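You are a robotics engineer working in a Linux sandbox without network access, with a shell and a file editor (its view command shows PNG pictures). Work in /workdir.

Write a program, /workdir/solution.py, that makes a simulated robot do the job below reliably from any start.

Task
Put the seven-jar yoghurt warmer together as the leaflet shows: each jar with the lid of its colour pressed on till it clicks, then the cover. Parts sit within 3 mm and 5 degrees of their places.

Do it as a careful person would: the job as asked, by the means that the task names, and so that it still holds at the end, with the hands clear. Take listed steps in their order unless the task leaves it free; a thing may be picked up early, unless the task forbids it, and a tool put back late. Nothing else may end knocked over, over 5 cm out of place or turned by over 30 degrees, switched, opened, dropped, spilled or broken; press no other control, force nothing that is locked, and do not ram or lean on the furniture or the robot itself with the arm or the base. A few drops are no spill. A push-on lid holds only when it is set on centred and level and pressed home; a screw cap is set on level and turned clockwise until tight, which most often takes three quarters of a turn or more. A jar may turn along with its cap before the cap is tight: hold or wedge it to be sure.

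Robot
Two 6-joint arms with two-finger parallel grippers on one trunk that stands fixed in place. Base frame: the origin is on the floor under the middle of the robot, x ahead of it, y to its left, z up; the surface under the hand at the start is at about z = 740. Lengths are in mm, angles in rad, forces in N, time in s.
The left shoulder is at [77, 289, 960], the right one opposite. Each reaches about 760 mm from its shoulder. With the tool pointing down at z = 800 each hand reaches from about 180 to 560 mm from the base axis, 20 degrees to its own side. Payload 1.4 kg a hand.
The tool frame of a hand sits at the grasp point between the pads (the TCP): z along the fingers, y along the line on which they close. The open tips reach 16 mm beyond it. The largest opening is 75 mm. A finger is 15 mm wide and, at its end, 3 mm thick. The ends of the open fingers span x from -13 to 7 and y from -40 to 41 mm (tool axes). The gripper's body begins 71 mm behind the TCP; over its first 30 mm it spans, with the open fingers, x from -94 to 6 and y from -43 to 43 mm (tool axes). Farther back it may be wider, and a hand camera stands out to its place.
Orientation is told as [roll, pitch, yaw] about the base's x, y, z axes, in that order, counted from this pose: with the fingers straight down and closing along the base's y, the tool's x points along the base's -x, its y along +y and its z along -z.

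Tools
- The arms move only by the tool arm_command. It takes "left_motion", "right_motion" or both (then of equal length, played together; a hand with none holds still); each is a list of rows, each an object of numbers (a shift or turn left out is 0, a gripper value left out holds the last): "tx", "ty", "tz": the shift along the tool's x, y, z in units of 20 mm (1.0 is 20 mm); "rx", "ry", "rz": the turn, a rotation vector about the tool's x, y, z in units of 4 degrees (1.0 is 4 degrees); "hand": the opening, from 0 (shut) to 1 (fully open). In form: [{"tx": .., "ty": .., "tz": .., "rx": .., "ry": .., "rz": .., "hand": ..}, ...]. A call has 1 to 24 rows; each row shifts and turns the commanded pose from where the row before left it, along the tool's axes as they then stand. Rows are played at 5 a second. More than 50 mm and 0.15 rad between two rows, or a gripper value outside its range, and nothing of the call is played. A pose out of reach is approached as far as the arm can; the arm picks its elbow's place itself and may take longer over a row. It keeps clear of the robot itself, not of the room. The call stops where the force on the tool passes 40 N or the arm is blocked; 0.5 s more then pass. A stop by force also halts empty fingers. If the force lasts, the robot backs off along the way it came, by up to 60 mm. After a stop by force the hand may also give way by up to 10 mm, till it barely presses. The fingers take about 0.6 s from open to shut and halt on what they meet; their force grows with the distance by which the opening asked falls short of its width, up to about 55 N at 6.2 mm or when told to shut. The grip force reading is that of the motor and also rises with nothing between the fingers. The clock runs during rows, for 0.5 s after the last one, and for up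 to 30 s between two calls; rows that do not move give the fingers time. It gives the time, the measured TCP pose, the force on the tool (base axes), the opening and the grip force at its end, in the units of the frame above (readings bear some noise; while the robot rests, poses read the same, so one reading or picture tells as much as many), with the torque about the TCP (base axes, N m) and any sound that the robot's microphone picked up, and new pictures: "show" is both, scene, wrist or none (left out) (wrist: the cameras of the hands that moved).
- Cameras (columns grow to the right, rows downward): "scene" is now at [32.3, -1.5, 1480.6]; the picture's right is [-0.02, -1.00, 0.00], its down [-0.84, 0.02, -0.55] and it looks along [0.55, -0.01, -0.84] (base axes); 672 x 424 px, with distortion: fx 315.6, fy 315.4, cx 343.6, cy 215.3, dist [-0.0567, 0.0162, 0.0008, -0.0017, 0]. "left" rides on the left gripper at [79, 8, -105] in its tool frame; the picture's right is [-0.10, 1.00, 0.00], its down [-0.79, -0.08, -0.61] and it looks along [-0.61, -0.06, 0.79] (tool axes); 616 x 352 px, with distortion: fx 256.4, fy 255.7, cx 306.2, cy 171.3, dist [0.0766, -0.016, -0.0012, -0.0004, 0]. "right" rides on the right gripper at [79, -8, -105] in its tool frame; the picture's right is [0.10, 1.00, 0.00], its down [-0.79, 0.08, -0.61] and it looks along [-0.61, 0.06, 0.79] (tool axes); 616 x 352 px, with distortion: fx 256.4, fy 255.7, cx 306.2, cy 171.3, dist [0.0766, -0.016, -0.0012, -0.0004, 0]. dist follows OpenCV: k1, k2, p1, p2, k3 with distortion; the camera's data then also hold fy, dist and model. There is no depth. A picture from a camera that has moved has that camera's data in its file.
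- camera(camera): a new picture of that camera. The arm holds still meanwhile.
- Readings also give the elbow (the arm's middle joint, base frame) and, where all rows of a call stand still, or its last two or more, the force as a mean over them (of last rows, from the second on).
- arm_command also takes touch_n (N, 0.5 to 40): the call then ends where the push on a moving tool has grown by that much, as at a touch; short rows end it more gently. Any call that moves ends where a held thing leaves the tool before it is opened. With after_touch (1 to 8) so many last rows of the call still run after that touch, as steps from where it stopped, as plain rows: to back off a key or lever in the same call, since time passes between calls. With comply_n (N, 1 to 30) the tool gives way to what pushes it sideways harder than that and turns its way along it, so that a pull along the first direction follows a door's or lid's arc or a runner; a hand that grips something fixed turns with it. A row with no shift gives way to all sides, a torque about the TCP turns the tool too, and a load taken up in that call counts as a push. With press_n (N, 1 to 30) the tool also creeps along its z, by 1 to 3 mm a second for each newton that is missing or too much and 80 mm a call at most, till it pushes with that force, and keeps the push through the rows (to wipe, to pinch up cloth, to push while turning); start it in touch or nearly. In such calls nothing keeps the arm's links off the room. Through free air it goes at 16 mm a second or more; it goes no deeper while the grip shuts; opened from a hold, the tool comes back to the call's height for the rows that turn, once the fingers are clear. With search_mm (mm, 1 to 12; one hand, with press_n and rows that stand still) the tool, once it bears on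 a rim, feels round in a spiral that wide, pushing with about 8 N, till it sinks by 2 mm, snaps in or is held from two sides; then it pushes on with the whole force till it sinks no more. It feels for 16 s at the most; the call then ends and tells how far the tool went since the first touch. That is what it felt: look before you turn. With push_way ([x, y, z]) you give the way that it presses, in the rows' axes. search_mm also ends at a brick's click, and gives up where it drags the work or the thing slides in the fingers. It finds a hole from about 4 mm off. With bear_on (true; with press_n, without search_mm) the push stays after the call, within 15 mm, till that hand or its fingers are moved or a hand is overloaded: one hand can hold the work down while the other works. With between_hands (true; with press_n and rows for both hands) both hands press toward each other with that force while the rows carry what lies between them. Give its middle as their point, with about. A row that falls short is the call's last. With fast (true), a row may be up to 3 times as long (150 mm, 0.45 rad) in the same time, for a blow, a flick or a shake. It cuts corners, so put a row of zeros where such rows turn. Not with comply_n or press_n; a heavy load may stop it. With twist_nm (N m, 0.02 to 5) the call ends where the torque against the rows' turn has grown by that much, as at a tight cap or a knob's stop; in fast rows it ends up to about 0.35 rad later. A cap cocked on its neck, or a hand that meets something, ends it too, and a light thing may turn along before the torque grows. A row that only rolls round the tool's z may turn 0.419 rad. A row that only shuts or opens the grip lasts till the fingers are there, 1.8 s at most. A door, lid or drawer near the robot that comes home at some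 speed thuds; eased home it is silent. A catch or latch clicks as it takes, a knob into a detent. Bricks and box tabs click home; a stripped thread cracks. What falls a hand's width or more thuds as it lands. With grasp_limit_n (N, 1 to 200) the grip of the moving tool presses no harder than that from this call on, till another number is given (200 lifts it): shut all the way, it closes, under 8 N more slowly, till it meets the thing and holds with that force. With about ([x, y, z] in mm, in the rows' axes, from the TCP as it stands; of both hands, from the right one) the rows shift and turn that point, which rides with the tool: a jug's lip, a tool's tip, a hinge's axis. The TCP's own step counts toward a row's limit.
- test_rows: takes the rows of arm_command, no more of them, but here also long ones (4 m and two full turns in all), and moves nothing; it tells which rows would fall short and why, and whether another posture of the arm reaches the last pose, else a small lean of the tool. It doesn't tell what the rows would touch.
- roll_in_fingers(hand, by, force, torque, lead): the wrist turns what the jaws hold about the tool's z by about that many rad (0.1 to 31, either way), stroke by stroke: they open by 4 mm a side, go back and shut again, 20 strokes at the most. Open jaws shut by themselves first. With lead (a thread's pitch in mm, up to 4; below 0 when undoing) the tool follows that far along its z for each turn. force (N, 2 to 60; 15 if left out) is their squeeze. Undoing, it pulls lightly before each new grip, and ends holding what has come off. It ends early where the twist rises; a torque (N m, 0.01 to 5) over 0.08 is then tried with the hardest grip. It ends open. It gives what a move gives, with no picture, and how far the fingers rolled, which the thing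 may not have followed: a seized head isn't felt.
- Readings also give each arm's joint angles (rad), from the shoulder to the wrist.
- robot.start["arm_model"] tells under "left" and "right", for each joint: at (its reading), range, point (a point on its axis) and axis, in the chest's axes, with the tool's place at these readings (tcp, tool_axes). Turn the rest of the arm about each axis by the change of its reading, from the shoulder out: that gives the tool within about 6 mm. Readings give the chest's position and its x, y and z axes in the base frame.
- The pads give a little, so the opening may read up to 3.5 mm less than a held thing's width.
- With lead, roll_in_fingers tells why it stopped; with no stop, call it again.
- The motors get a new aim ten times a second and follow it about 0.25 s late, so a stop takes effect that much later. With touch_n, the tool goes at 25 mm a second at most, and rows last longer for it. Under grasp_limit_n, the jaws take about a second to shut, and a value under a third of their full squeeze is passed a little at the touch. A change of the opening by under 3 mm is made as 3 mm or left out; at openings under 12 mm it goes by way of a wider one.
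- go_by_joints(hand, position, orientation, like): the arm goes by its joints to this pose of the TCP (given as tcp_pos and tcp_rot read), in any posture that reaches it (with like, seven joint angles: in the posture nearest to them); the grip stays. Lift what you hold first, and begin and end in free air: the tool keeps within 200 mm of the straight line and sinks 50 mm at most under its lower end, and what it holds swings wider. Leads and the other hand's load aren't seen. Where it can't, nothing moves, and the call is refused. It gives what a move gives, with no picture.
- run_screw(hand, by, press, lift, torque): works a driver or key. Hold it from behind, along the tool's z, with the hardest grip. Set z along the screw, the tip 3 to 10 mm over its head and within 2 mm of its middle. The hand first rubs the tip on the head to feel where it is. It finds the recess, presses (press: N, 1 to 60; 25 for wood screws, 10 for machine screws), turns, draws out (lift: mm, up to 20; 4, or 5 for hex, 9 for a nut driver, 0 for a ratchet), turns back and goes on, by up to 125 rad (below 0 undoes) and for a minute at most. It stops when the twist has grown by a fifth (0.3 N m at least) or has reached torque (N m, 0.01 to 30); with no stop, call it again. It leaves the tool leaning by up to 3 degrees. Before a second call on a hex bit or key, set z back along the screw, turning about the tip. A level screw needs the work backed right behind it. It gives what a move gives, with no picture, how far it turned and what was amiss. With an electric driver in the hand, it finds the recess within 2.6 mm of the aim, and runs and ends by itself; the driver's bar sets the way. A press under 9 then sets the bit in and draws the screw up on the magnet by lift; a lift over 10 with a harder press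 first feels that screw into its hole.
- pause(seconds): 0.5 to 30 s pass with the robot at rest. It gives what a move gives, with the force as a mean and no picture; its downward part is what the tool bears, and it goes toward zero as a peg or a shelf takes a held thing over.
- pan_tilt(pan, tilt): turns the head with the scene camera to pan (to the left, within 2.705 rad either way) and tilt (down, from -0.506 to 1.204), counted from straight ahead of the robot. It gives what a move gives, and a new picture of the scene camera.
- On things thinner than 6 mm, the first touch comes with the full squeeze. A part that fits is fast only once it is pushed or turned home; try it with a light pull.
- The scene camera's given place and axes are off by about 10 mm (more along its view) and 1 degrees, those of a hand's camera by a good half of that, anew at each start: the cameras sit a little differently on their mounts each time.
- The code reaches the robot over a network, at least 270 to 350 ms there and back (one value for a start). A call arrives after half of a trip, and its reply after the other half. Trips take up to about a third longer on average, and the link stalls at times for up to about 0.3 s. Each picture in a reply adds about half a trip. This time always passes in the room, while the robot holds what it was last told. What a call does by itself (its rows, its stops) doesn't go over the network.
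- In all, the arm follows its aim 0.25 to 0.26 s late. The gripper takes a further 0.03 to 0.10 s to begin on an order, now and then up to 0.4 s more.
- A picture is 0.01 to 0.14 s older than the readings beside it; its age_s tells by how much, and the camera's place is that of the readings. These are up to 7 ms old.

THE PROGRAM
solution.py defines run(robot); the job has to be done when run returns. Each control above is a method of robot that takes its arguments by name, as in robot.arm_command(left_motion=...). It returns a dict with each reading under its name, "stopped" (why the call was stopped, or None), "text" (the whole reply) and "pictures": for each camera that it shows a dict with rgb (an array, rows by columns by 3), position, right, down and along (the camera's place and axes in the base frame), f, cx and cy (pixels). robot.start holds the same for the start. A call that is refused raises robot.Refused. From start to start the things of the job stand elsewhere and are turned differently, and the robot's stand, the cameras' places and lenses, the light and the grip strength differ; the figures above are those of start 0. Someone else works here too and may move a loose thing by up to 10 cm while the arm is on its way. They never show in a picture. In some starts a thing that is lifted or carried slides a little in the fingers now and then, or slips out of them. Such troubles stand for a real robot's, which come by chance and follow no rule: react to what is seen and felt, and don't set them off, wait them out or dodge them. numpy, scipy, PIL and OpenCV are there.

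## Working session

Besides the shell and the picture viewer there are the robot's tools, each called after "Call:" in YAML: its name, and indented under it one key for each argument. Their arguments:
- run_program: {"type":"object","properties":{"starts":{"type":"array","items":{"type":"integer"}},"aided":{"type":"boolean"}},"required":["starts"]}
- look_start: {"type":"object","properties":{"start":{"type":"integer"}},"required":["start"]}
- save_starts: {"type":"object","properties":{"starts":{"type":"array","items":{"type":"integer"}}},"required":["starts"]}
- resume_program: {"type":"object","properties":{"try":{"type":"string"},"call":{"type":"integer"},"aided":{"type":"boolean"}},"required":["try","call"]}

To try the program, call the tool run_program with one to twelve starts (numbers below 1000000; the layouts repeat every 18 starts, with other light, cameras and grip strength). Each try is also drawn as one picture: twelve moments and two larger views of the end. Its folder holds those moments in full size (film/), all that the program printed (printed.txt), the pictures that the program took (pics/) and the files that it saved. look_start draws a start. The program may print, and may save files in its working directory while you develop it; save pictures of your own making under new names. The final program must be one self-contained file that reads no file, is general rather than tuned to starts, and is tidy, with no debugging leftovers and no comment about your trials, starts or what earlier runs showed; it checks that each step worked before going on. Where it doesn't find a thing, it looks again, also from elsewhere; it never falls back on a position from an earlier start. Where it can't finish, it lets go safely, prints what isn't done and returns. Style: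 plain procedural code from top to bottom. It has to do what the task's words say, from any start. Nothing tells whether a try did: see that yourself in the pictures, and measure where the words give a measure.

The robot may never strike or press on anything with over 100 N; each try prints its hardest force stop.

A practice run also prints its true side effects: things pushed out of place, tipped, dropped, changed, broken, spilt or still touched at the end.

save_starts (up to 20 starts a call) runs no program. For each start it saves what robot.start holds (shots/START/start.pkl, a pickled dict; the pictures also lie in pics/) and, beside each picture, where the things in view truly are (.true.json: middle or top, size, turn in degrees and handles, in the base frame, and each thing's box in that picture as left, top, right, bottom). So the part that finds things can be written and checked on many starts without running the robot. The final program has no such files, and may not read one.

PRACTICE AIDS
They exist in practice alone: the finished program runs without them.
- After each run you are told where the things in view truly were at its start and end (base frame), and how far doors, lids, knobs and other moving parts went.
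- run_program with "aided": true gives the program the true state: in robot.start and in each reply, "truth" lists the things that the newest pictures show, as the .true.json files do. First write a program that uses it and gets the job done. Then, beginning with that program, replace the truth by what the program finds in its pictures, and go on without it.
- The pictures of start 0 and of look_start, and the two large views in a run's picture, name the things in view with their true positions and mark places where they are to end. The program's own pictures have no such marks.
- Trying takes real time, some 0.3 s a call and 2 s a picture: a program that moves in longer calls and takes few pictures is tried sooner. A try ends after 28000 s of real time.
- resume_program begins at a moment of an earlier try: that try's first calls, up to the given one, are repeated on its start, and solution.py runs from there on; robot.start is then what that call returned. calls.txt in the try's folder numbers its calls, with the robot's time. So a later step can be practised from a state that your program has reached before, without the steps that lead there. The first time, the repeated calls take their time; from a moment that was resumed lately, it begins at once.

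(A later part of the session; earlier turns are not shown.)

View /workdir/tmp/a.png

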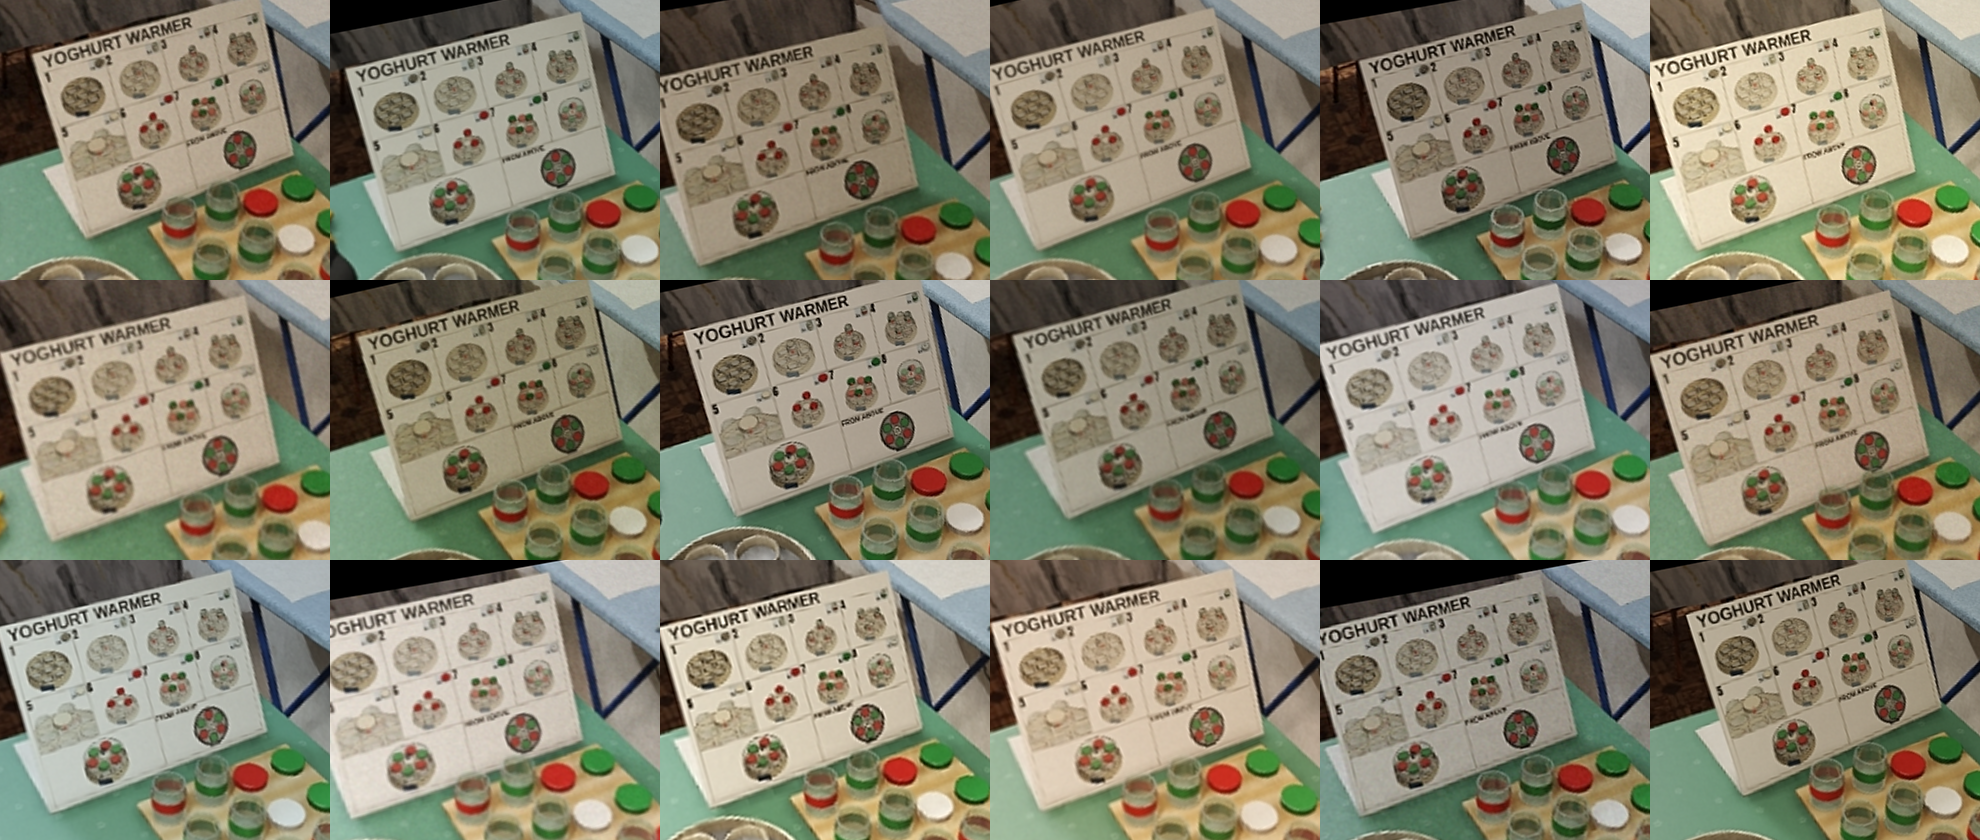

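```bash
cd /workdir; mkdir -p dev; cat > dev/xlib.py <<'E'
import numpy as np, cv2, pickle
from scipy.spatial.transform import Rotation as Rot
R0=np.diag([-1.,1,-1])
BASE={'left':np.array([60.,300]),'right':np.array([60.,-300])}
LOG=[]
S={}
def Rof(rpy): return Rot.from_euler('xyz',rpy).as_matrix()@R0
def ori(yaw,tilt,roll=0): return Rof([np.radians(roll),-np.radians(tilt),np.radians(yaw)])
def radial(h,p): 
    d=np.asarray(p)[:2]-BASE[h]; return np.degrees(np.arctan2(d[1],d[0]))
def meas(r,h): return np.array(r[h+'_tcp_pos'],float),Rof(r[h+'_tcp_rot'])
def init(robot):
    S['r']=robot.start; S['robot']=robot
    for h in BASE: S[h]=meas(robot.start,h)
    LOG.append(('start',robot.start,dict((h,S[h]) for h in BASE)))
def rows_to(p0,Ra,p1,Rb,step=30,astep=0.12,n=None):
    rv=Rot.from_matrix(Ra.T@Rb).as_rotvec()
    if n is None: n=int(max(1,np.ceil(np.linalg.norm(p1-p0)/step),np.ceil(np.linalg.norm(rv)/astep)))
    rows=[];R=Ra
    for i in range(n):
        t=R.T@(p1-p0)/n/20; w=np.degrees(rv/n)/4
        rows.append(dict(tx=t[0],ty=t[1],tz=t[2],rx=w[0],ry=w[1],rz=w[2]))
        R=R@Rot.from_rotvec(rv/n).as_matrix()
    return [{k:float(v) for k,v in r.items()} for r in rows]
def rec(tag,r):
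    S['r']=r; LOG.append((tag,r,dict((h,S[h]) for h in BASE)))
def move(h,p,R=None,hand=None,step=30,still=0,tag='',n=None,**kw):
    p=np.array(p,float); p0,Ra=S[h]
    if R is None: R=Ra
    rows=rows_to(p0,Ra,p,R,step,n=n)+[{'tx':0.} for _ in range(still)]
    if hand is not None: rows[0]['hand']=hand
    while rows:
        k=dict(kw)
        if len(rows)>24: k.pop('show',None)
        r=S['robot'].arm_command(**{h+'_motion':rows[:24]},**k); rows=rows[24:]
        if r['stopped']: break
    S[h]=(p,R); rec(tag,r)
    pm,Rm=meas(r,h)
    print(tag,h,'t',r['time'],'cmd',p.round(1),'err',(pm-p).round(1),'rot',np.degrees(Rot.from_matrix(Rm@R.T).as_rotvec()).round(2),'F',r[h+'_ft_force'],'gap',r[h+'_finger_gap'],r['stopped'] or '')
    return r
def save(): pickle.dump(LOG,open('log.pkl','wb'))
E
cat > dev/e1.py <<'E'
def run(robot):
    init(robot)
    try:
        r=move('left',[250,330,1000],ori(0,0),show='scene',tag='L')
        print(r['text']); print([k for k in r])
        h='right'
        r=move(h,[330,-400,930],ori(0,0),show='wrist',tag='a')
        r=move(h,[400,-440,900],ori(-15,0),show='wrist',tag='b')
        r=move(h,[450,-440,880],ori(-15,15),show='wrist',tag='b2')
        r=move(h,[420,-200,900],ori(20,0),show='both',tag='c')
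        r=move(h,[460,-140,860],ori(20,0),show='wrist',tag='d')
        r=move(h,[480,-130,830],ori(20,0),show='wrist',tag='e')
        r=move(h,[513,-122,860],ori(20,15),show='wrist',tag='f')
        r=move(h,[513,-122,860],ori(20,28),show='both',tag='g')
        r=move(h,[580,-100,860],ori(20,28),show='wrist',tag='h')
        r=move(h,[513,-122,860],ori(20,28),show='wrist',tag='g2')
        for d in [(1,0,0),(1,0,0),(1,0,0),(1,0,0),(1,0,0),(-1,0,0),(-1,0,0),(-1,0,0),(-1,0,0),(-1,0,0),(0,1,0),(0,1,0),(0,1,0),(0,1,0),(0,-1,0),(0,-1,0),(0,-1,0),(0,-1,0),(0,0,1),(0,0,1),(0,0,1),(0,0,1),(0,0,-1),(0,0,-1),(0,0,-1),(0,0,-1)]:
            r=move(h,S[h][0]+2*np.array(d),tag='s')
        r=move(h,S[h][0],hand=0.0,still=4,show='wrist',tag='shut')
        r=move(h,S[h][0],hand=0.5,still=4,show='wrist',tag='half')
        r=move(h,[330,-400,930],ori(0,0),hand=1,tag='a')
        h='left'
        r=move(h,[400,330,930],ori(0,0),show='both',tag='la')
        r=move(h,[480,330,890],ori(0,10),show='wrist',tag='lb')
        r=move(h,[380,450,860],ori(20,0),show='wrist',tag='lc')
    finally:
        save()
E
cat dev/xlib.py dev/e1.py > solution.py
```

```text
(no output)
```

Call:
run_program:
  starts: [0]
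  aided: true

```text
start 0: the program ran to its end; ended at 62 s after 43 calls; force stops 0; side effects: none; picture: runs/003_start0/film.png
truly, at the start (base frame, mm): jar warmer middle [513.0, -122.0, 769.0], turned -104.0 degrees; white banded jar middle [425.0, -343.0, 784.0], turned -90.0 degrees; red banded jar middle [425.0, -421.0, 784.0], turned -90.0 degrees; green banded jar middle [520.0, -343.0, 784.0], turned -90.0 degrees; red banded jar middle [425.0, -499.0, 784.0], turned -90.0 degrees; green banded jar middle [520.0, -421.0, 784.0], turned -90.0 degrees; red banded jar middle [615.0, -343.0, 784.0], turned -90.0 degrees; green banded jar middle [615.0, -421.0, 784.0], turned -90.0 degrees; warmer cover middle [512.0, 327.0, 797.0], turned -93.0 degrees; white snap lid middle [520.0, -499.0, 756.0], turned -90.0 degrees; red snap lid middle [425.0, -577.0, 756.0], turned -90.0 degrees; green snap lid middle [520.0, -577.0, 756.0], turned -90.0 degrees; red snap lid middle [411.0, 478.0, 756.0], turned -93.0 degrees; green snap lid middle [615.0, -577.0, 756.0], turned -90.0 degrees; red snap lid middle [615.0, -499.0, 756.0], turned -90.0 degrees; green snap lid middle [627.0, 467.0, 756.0], turned -93.0 degrees
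truly, at the end (base frame, mm): jar warmer middle [513.0, -122.0, 769.0], turned -104.0 degrees; white banded jar middle [425.0, -343.0, 784.0], turned -90.0 degrees; red banded jar middle [425.0, -421.0, 784.0], turned -90.0 degrees; green banded jar middle [520.0, -343.0, 784.0], turned -90.0 degrees; red banded jar middle [425.0, -499.0, 784.0], turned -90.0 degrees; green banded jar middle [520.0, -421.0, 784.0], turned -90.0 degrees; red banded jar middle [615.0, -343.0, 784.0], turned -90.0 degrees; green banded jar middle [615.0, -421.0, 784.0], turned -90.0 degrees; warmer cover middle [512.0, 327.0, 797.0], turned -93.0 degrees; white snap lid middle [520.0, -499.0, 756.0], turned -90.0 degrees; red snap lid middle [425.0, -577.0, 756.0], turned -90.0 degrees; green snap lid middle [520.0, -577.0, 756.0], turned -90.0 degrees; red snap lid middle [411.0, 478.0, 756.0], turned -93.0 degrees; green snap lid middle [615.0, -577.0, 756.0], turned -90.0 degrees; red snap lid middle [615.0, -499.0, 756.0], turned -90.0 degrees; green snap lid middle [627.0, 467.0, 756.0], turned -93.0 degrees
 gap 75.0 
s right t 31.6 cmd [ 513. -120.  860.] err [-1.7 -0.6 -1.3] rot [0.02 0.23 0.28] F [1.5, 1.1, -0.1] gap 75.0 
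s right t 32.7 cmd [ 513. -118.  860.] err [-1.   0.1  0.5] rot [ 0.12 -0.04  0.28] F [-0.1, -1.1, -0.7] gap 75.0 
s right t 33.7 cmd [ 513. -116.  860.] err [-1.4 -0.1  0.3] rot [ 0.12 -0.04  0.28] F [-0.9, -0.7, 0.0] gap 75.0 
s right t 34.7 cmd [ 513. -114.  860.] err [-0.4  0.6  0.7] rot [ 0.16 -0.14  0.16] F [-1.0, -0.1, -0.1] gap 75.0 
s right t 35.8 cmd [ 513. -116.  860.] err [-0.2  1.   1.2] rot [ 0.16 -0.14  0.05] F [1.4, 0.8, 0.8] gap 75.0 
s right t 36.9 cmd [ 513. -118.  860.] err [-0.4  0.5 -0.2] rot [ 0.1   0.02 -0.06] F [0.8, -0.2, -0.6] gap 75.0 
s right t 37.9 cmd [ 513. -120.  860.] err [-1.5 -0.9 -1.2] rot [-0.03  0.09 -0.23] F [2.6, 0.2, -0.2] gap 75.0 
s right t 39.0 cmd [ 513. -122.  860.] err [-0.2 -0.8 -0.5] rot [-0.09 -0.05 -0.23] F [3.7, 1.0, -0.6] gap 75.0 
s right t 40.0 cmd [ 513. -122.  862.] err [-0.8 -0.3 -1.3] rot [-0.09 -0.05 -0.17] F [-0.1, 0.5, -0.3] gap 75.0 
s right t 41.0 cmd [ 513. -122.  864.] err [ 0.5 -0.3 -1.7] rot [-0.07 -0.1  -0.23] F [0.2, 0.0, -1.0] gap 75.0 
s right t 42.1 cmd [ 513. -122.  866.] err [ 0.8 -0.5 -0.7] rot [-0.07 -0.1  -0.23] F [-1.7, 0.1, -0.5] gap 75.0 
s right t 43.1 cmd [ 513. -122.  868.] err [ 0.5 -0.5 -1. ] rot [-0.07 -0.1  -0.23] F [0.1, 0.7, -1.0] gap 75.0 
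s right t 44.2 cmd [ 513. -122.  866.] err [-0.6 -0.8 -0.6] rot [-0.04 -0.03 -0.26] F [-0.1, 0.3, -0.3] gap 75.0 
s right t 45.2 cmd [ 513. -122.  864.] err [-0.4 -0.3  0.9] rot [-0.05 -0.16 -0.17] F [0.8, 0.6, 0.6] gap 75.0 
s right t 46.3 cmd [ 513. -122.  862.] err [-0.4 -0.5  1.2] rot [-0.05 -0.16 -0.17] F [1.4, 0.1, 0.7] gap 75.0 
s right t 47.3 cmd [ 513. -122.  860.] err [-1.  -0.7  0.6] rot [-0.13  0.06 -0.17] F [-3.0, -0.1, 0.4] gap 75.0 
shut right t 49.6 cmd [ 513. -122.  860.] err [ 0.  -0.3  1. ] rot [-0.18 -0.09  0.12] F [-1.0, -0.9, 0.4] gap 0.0 
half right t 51.8 cmd [ 513. -122.  860.] err [ 0.  -0.4  1. ] rot [-0.12 -0.12  0.14] F [0.0, -0.2, -0.2] gap 38.0 
a right t 55.2 cmd [ 330. -400.  930.] err [-1.  -0.2 -0.8] rot [-0.11 -0.11 -0.11] F [-1.2, 0.4, -0.3] gap 75.0 
la left t 57.3 cmd [400. 330. 930.] err [0.3 1.6 1.2] rot [ 0.23 -0.   -0.23] F [-3.3, 0.0, -1.5] gap 75.0 
lb left t 59.0 cmd [480. 330. 890.] err [-0.7 -0.3  1.2] rot [ 0.    0.03 -0.23] F [-0.4, 0.6, -0.6] gap 75.0 
lc left t 61.2 cmd [380. 450. 860.] err [-3.1 -0.3 -0.6] rot [-0.22 -0.08  0.11] F [-2.4, -1.2, 0.1] gap 75.0
```

```bash
cd /workdir; ls runs/003_start0 runs/003_start0/pics; head -32 runs/003_start0/printed.txt | cut -c1-400; cat > dev/mont.py <<'E'
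import sys,cv2,numpy as np,os
out=sys.argv[1]; cols=int(sys.argv[2]); sc=float(sys.argv[3]); fs=sys.argv[4:]
ims=[]
for f in fs:
    im=cv2.imread(f)
    if 'scene' not in f and 'film' not in f and 'tmp' not in f: im=im[::-1,::-1].copy()
    im=cv2.resize(im,None,fx=sc,fy=sc,interpolation=cv2.INTER_CUBIC if sc>1 else cv2.INTER_AREA)
    cv2.putText(im,os.path.basename(f)[:-4],(5,18),0,.6,(0,255,255),2); ims.append(im)
H=max(i.shape[0] for i in ims);W=max(i.shape[1] for i in ims)
ims=[cv2.copyMakeBorder(i,0,H-i.shape[0],0,W-i.shape[1],0) for i in ims]
while len(ims)%cols: ims.append(ims[0]*0)
cv2.imwrite(out,np.vstack([np.hstack(ims[i:i+cols]) for i in range(0,len(ims),cols)]))
E
python3 dev/mont.py tmp/a.png 3 1 $(ls runs/003_start0/pics/*right.png runs/003_start0/pics/*left.png | grep -v /000_ )
```

```text
runs/003_start0:
calls.txt
film
film.png
log.pkl
pics
printed.txt
solution.py

runs/003_start0/pics:
000_left.json
000_left.png
000_right.json
000_right.png
000_scene.json
000_scene.png
001_scene.json
001_scene.png
002_right.json
002_right.png
003_right.json
003_right.png
004_right.json
004_right.png
006_right.json
006_right.png
006_scene.json
006_scene.png
007_right.json
007_right.png
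008_right.json
008_right.png
009_right.json
009_right.png
010_right.json
010_right.png
010_scene.json
010_scene.png
011_right.json
011_right.png
012_right.json
012_right.png
044_right.json
044_right.png
046_right.json
046_right.png
049_left.json
049_left.png
049_scene.json
049_scene.png
050_left.json
050_left.png
051_left.json
051_left.png
L left t 2.3 cmd [ 250.  330. 1000.] err [ 1.1  0.7 -0.3] rot [ 0.4  -0.29 -0.11] F [0.4, -0.1, 0.2] gap 75.0 
time: 2.3
left_tcp_pos: [251.1, 330.7, 999.7]
left_tcp_rot: [0.007, -0.005, -0.002]
left_ft_force: [0.4, -0.1, 0.2]
left_moment: [0.03, 0.01, -0.01]
left_finger_gap: 75.0
left_gripper_force: 0.0
left_joint angles: [-0.126, -0.136, 0.0, 1.873, 1.398, 1.576, -0.127]
left_elbow: [44.0, 298.1, 1221.9]
right_tcp_pos: [239.9, -490.5, 972.0]
right_tcp_rot: [-0.007, -0.002, -0.004]
right_ft_force: [-0.3, -0.3, 0.2]
right_moment: [0.0, 0.03, -0.01]
right_finger_gap: 75.0
right_gripper_force: 0.1
right_joint angles: [-0.703, 0.079, 0.0, 1.775, 1.281, 1.576, -0.7]
right_elbow: [91.0, -325.9, 1223.2]
left joints allow a turn about the tool's z of: [2.094, -2.269]
chest position: [0.1, 0.0, 960.0]
chest axes: [[1.0, 0.0, 0.0], [0.0, 1.0, 0.0], [0.0, 0.0, 1.0]]
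head pan, tilt: [-0.019, 0.993]
['stopped', 'text', 'time', 'left_tcp_pos', 'left_tcp_rot', 'left_ft_force', 'left_moment', 'left_finger_gap', 'left_gripper_force', 'left_joint angles', 'left_elbow', 'right_tcp_pos', 'right_tcp_rot', 'right_ft_force', 'right_moment', 'right_finger_gap', 'right_gripper_force', 'right_joint angles', 'right_elbow', "left joints allow a turn about the tool's z of", 'chest position', 'chest axes', 'h
a right t 4.3 cmd [ 330. -400.  930.] err [-1.   0.3 -0.2] rot [ 0.23 -0.11  0.11] F [-1.6, 0.8, -0.9] gap 75.0 
b right t 5.9 cmd [ 400. -440.  900.] err [-2.  -0.5 -0.9] rot [ 0.14 -0.15  0.39] F [-2.9, 1.5, -0.4] gap 75.0 
b2 right t 7.5 cmd [ 450. -440.  880.] err [-0.9 -0.3 -1.7] rot [0.09 0.32 0.22] F [1.4, -0.3, 0.4] gap 75.0 
c right t 10.3 cmd [ 420. -200.  900.] err [ 0.   0.4 -0.4] rot [ 0.04 -0.11  0.28] F [-3.4, -0.6, -0.3] gap 75.0 
d right t 12.1 cmd [ 460. -140.  860.] err [ 1.5  0.  -0.4] rot [ 0.08 -0.22  0.4 ] F [-3.7, -1.8, -0.1] gap 75.0 
e right t 13.5 cmd [ 480. -130.  830.] err [ 1.8  0.2 -0.5] rot [ 0.04 -0.11  0.28] F [-3.1, -1.7, 0.6] gap 75.0 
f right t 15.1 cmd [ 513. -122.  860.] err [-0.7  0.5 -2.2] rot [-0.04  0.1  -0.12] F [-1.5, 0.0, -0.2] gap 75.0 
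g right t 16.6 cmd [ 513. -122.  860.] err [-0.1  0.4 -1.4] rot [0.06 0.13 0.16] F [3.1, 1.2, -0.1] gap 75.0 
h right t 18.4 cmd [ 580. -100.  860.] err [-0.3  0.8  0.4] rot [ 0.16 -0.14 -0.06] F [-5.5, -1.4, -0.6] gap 75.0 
```

View /workdir/tmp/a.png

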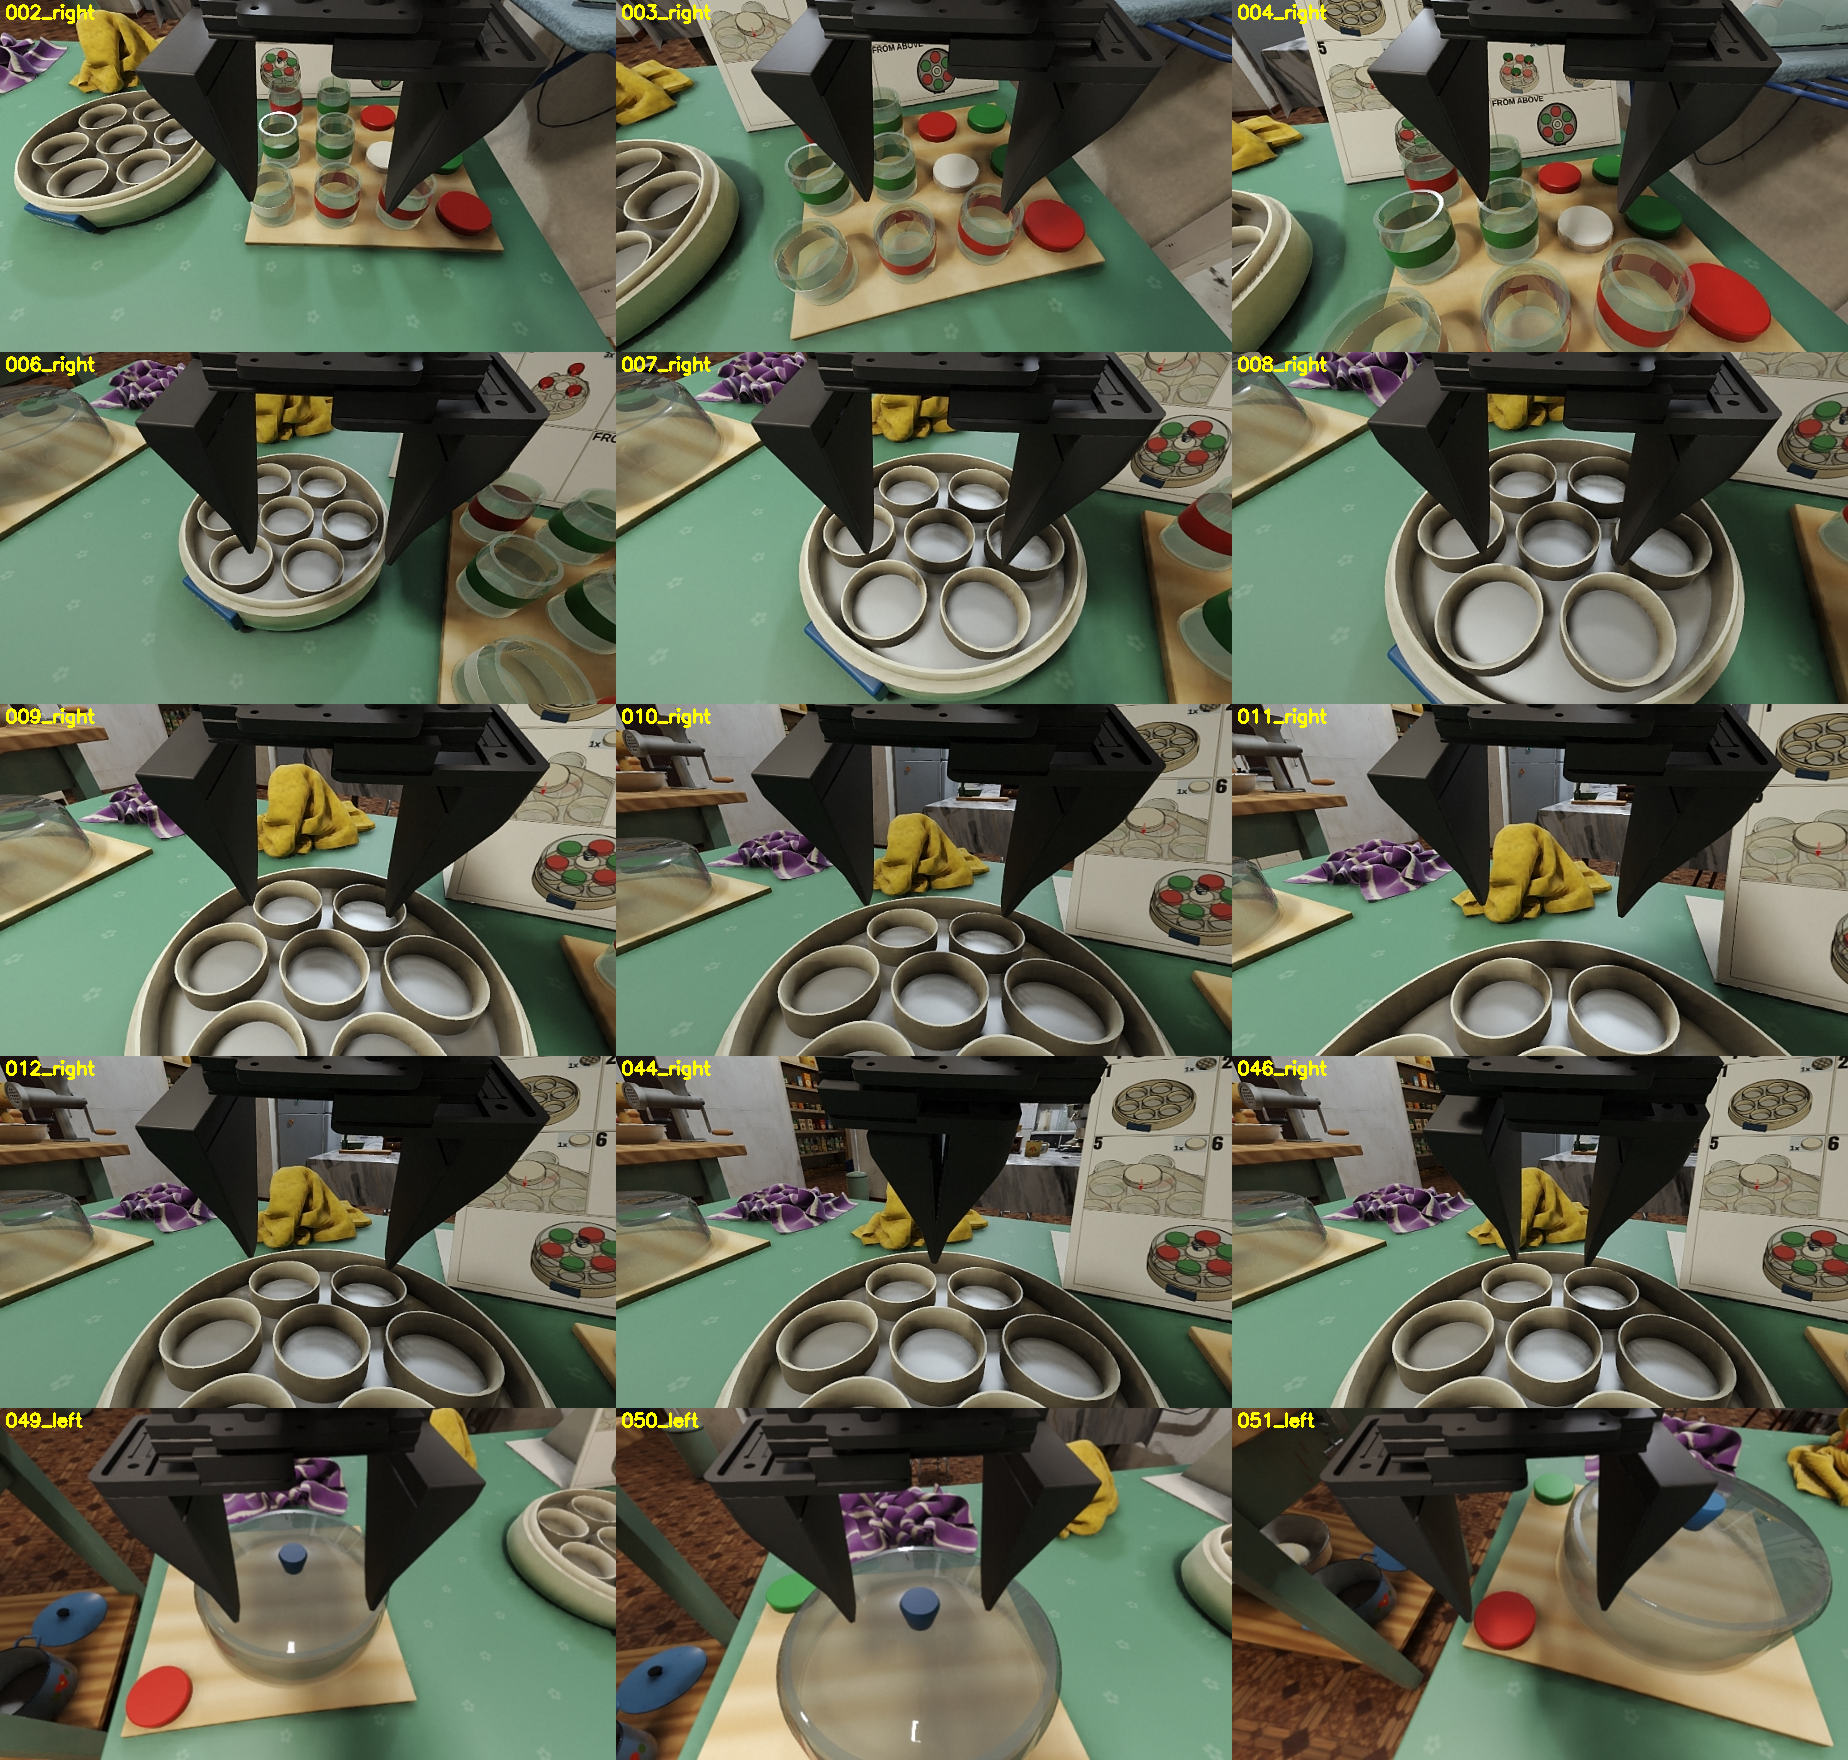

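```bash
cd /workdir; cat > dev/crop.py <<'E'
import sys,cv2,numpy as np
# usage: out cols  file:x0,y0,x1,y1,scale ...   (coordinates in upright picture)
out=sys.argv[1]; cols=int(sys.argv[2]); ims=[]
for a in sys.argv[3:]:
    f,b=a.split(':'); x0,y0,x1,y1,sc=map(float,b.split(','))
    im=cv2.imread(f)
    if 'scene' not in f and 'film' not in f and 'tmp' not in f: im=im[::-1,::-1].copy()
    ims.append(cv2.resize(im[int(y0):int(y1),int(x0):int(x1)],None,fx=sc,fy=sc,interpolation=cv2.INTER_CUBIC))
H=max(i.shape[0] for i in ims);W=max(i.shape[1] for i in ims)
ims=[cv2.copyMakeBorder(i,0,H-i.shape[0],0,W-i.shape[1],0) for i in ims]
while len(ims)%cols: ims.append(ims[0]*0)
cv2.imwrite(out,np.vstack([np.hstack(ims[i:i+cols]) for i in range(0,len(ims),cols)]))
E
P=runs/003_start0/pics; python3 dev/crop.py tmp/a.png 2 $P/007_right.png:170,90,490,352,3 $P/004_right.png:130,140,450,352,3 $P/003_right.png:0,110,320,340,3 $P/050_left.png:140,120,460,352,3
```

```text
(no output)
```

View /workdir/tmp/a.png

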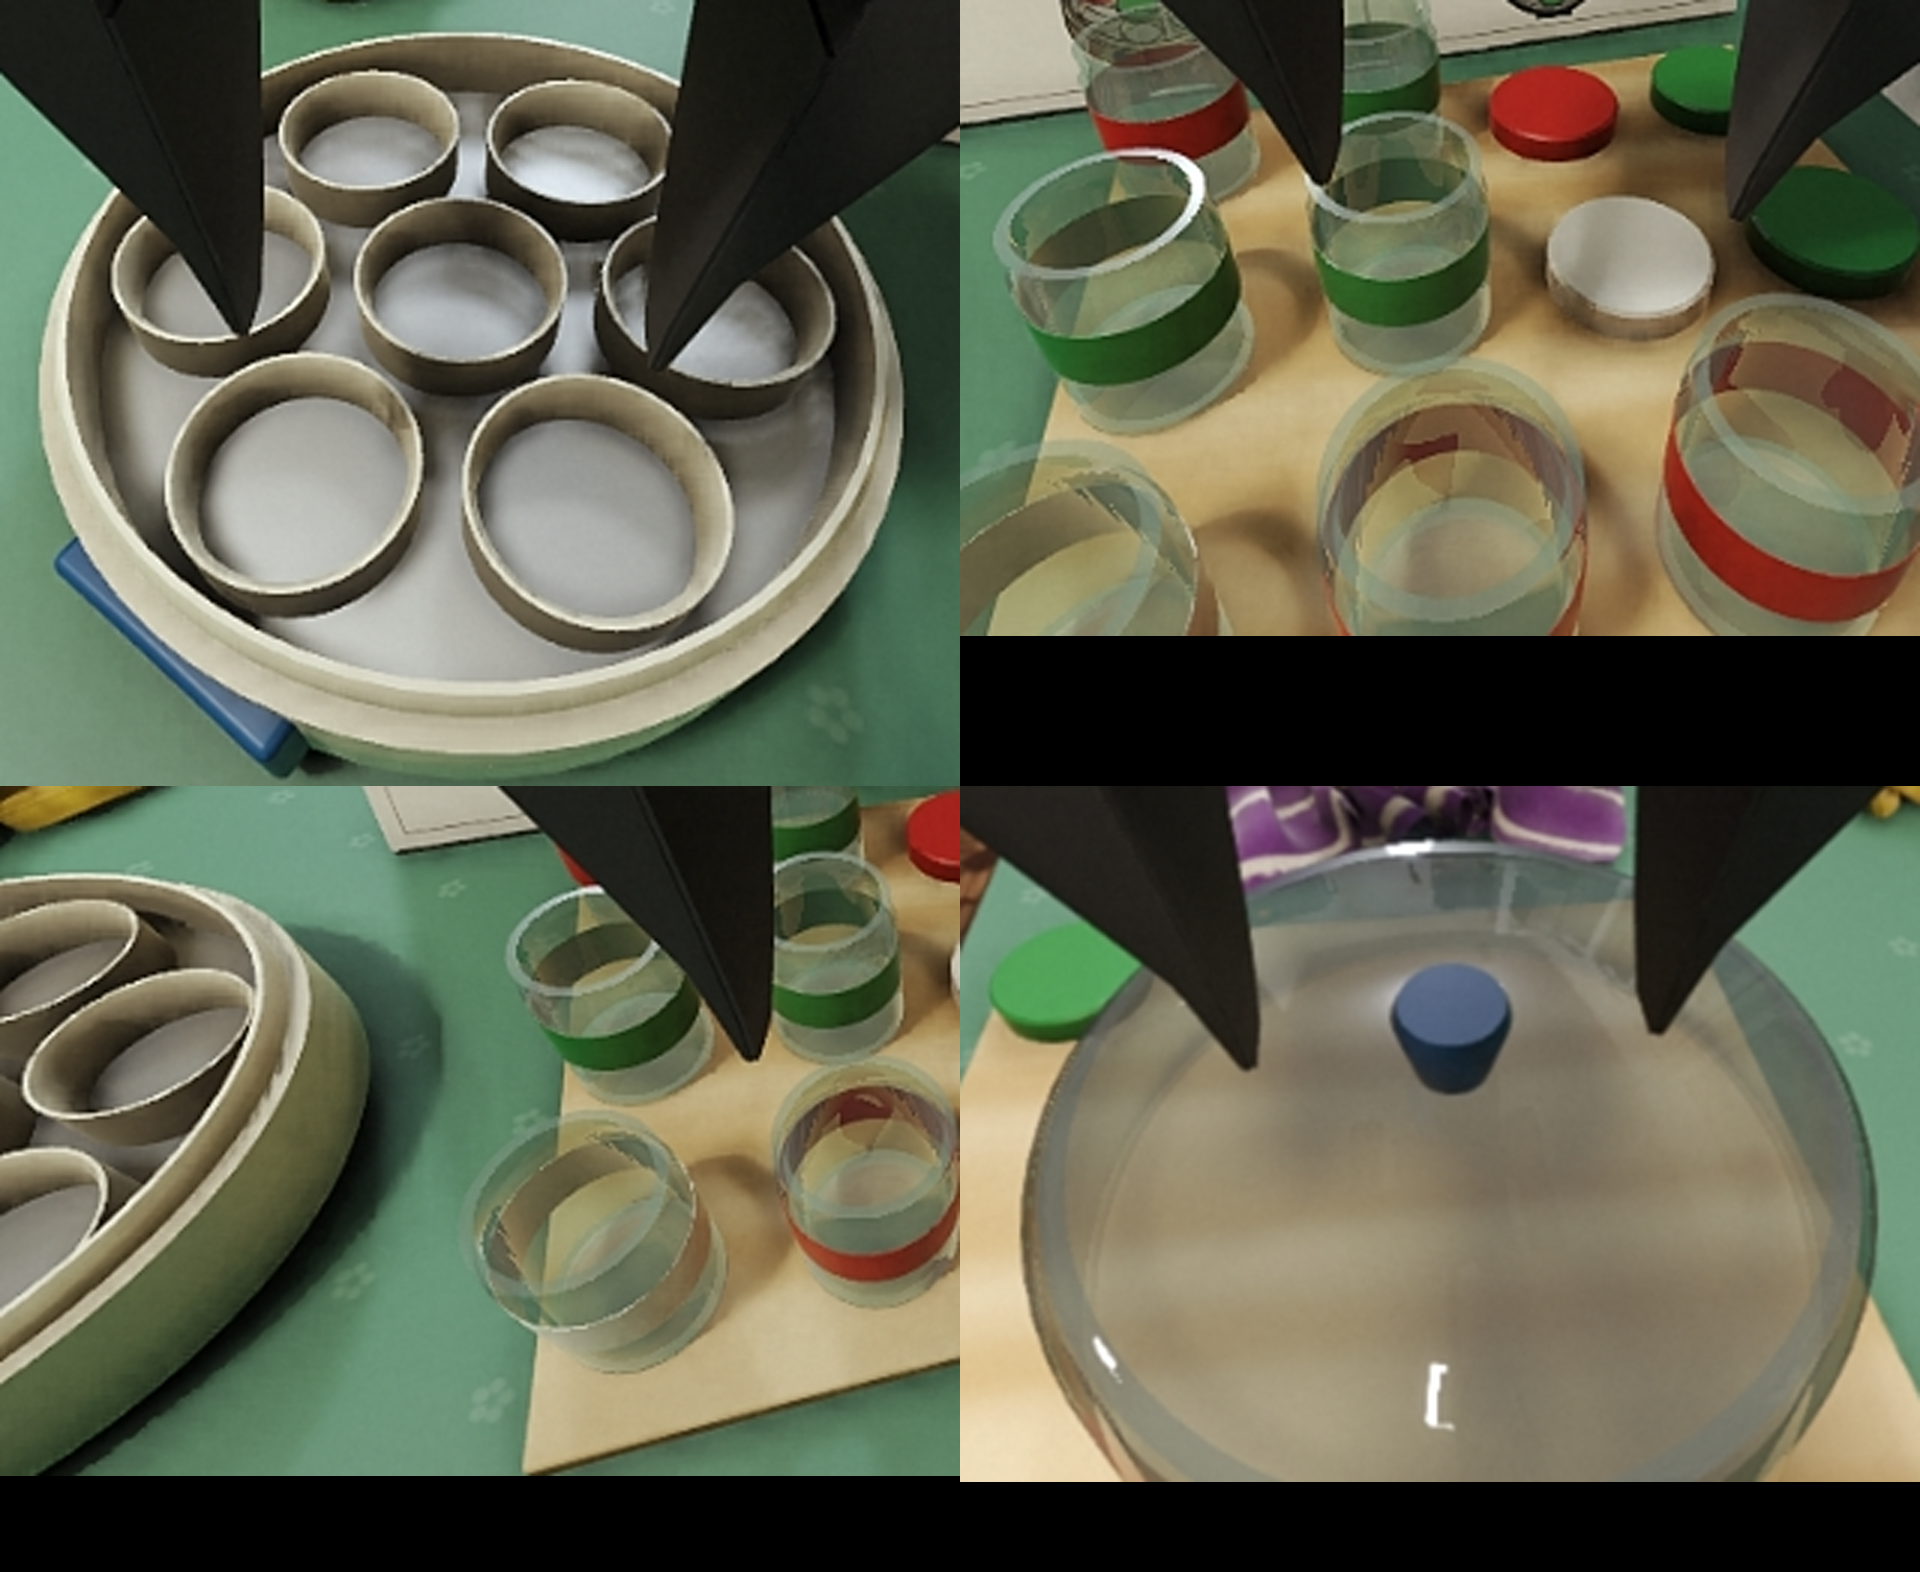

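```bash
cd /workdir; cat > dev/vis0.py <<'E'
import numpy as np, cv2, pickle
from scipy.spatial.transform import Rotation as Rot
from scipy.optimize import least_squares
from scipy.ndimage import map_coordinates
def cam_of(p):
    R=np.array([p['right'],p['down'],p['along']],float); u,_,v=np.linalg.svd(R); R=u@v
    return dict(p=np.array(p['position'],float),R=R,K=(p['f'],p['fy'],p['cx'],p['cy']),d=np.array(p['dist'],float))
def proj(c,X):
    Y=(np.asarray(X,float)-c['p'])@c['R'].T
    z=np.maximum(Y[...,2],1); x=Y[...,0]/z; y=Y[...,1]/z; r2=np.minimum(x*x+y*y,3.); k1,k2,p1,p2,k3=c['d']
    g=1+r2*(k1+r2*(k2+r2*k3))
    return np.stack([c['K'][0]*(x*g+2*p1*x*y+p2*(r2+2*x*x))+c['K'][2],c['K'][1]*(y*g+p1*(r2+2*y*y)+2*p2*x*y)+c['K'][3]],-1)
def ray(c,uv):
    K=np.array([[c['K'][0],0,c['K'][2]],[0,c['K'][1],c['K'][3]],[0,0,1]])
    uv=np.asarray(uv,float); xy=cv2.undistortPointsIter(uv.reshape(-1,1,2),K,c['d'],None,None,(3,30,1e-6)).reshape(uv.shape)
    return np.concatenate([xy,np.ones(uv.shape[:-1]+(1,))],-1)@c['R']
def hit(c,uv,z):
    d=ray(c,uv); return c['p']+d*((z-c['p'][2])/d[...,2])[...,None]
def moved(c,x,piv):
    Q=Rot.from_rotvec(np.radians(x[3:6])).as_matrix()
    return dict(c,p=piv+Q@(c['p']-piv)+x[:3],R=c['R']@Q.T)
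def circ(c,r,z,n=60,a0=0,a1=2*np.pi):
    a=np.linspace(a0,a1,n,endpoint=False); return np.stack([c[0]+r*np.cos(a),c[1]+r*np.sin(a),np.full(n,float(z))],-1)
def draw(im,c,Xs,sc=3,col=(255,0,255),up=True):
    o=cv2.resize(im,None,fx=sc,fy=sc,interpolation=cv2.INTER_CUBIC)
    for X in Xs:
        for u in proj(c,X).reshape(-1,2):
            cv2.circle(o,tuple(np.round(((u+.5)*sc-.5)*16).astype(int)),16,col,-1,cv2.LINE_AA,4)
    return o[::-1,::-1].copy() if up else o
def put(f,im): cv2.imwrite(f,np.ascontiguousarray(im[...,::-1]))
E
cat > tmp/f1.py <<'E'
import sys; sys.path.insert(0,'dev')
from vis0 import *
L=pickle.load(open('runs/003_start0/log.pkl','rb'))
D={t:r for t,r,_ in L}
def model(m,c=(513.5,-120),yaw=-104+90):
    d,rw,zw,rl=m
    W=[np.array(c)]+[np.array(c)+d*np.array([np.cos(a),np.sin(a)]) for a in np.radians(yaw+60*np.arange(6))]
    return [circ(w,rw,zw,40) for w in W]+[circ(c,rl,798,120)]
o=[]
for t in ['c','d','f','g']:
    p=D[t]['pictures']['right']; o.append(draw(p['rgb'],cam_of(p),model([72,29,792,107]),1.5))
put('tmp/a.png',np.vstack([np.hstack(o[:2]),np.hstack(o[2:])]))
print(D['d']['truth'][0] if isinstance(D['d']['truth'],list) else D['d']['truth'])
E
python3 tmp/f1.py
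```

```text
{'name': 'jar warmer', 'centre': [513.0, -122.0, 769.0], 'size': [236.0, 240.0, 58.0], 'yaw': -104.0, 'tilt': 0, 'foot_top_z': [740.0, 798.0]}
```

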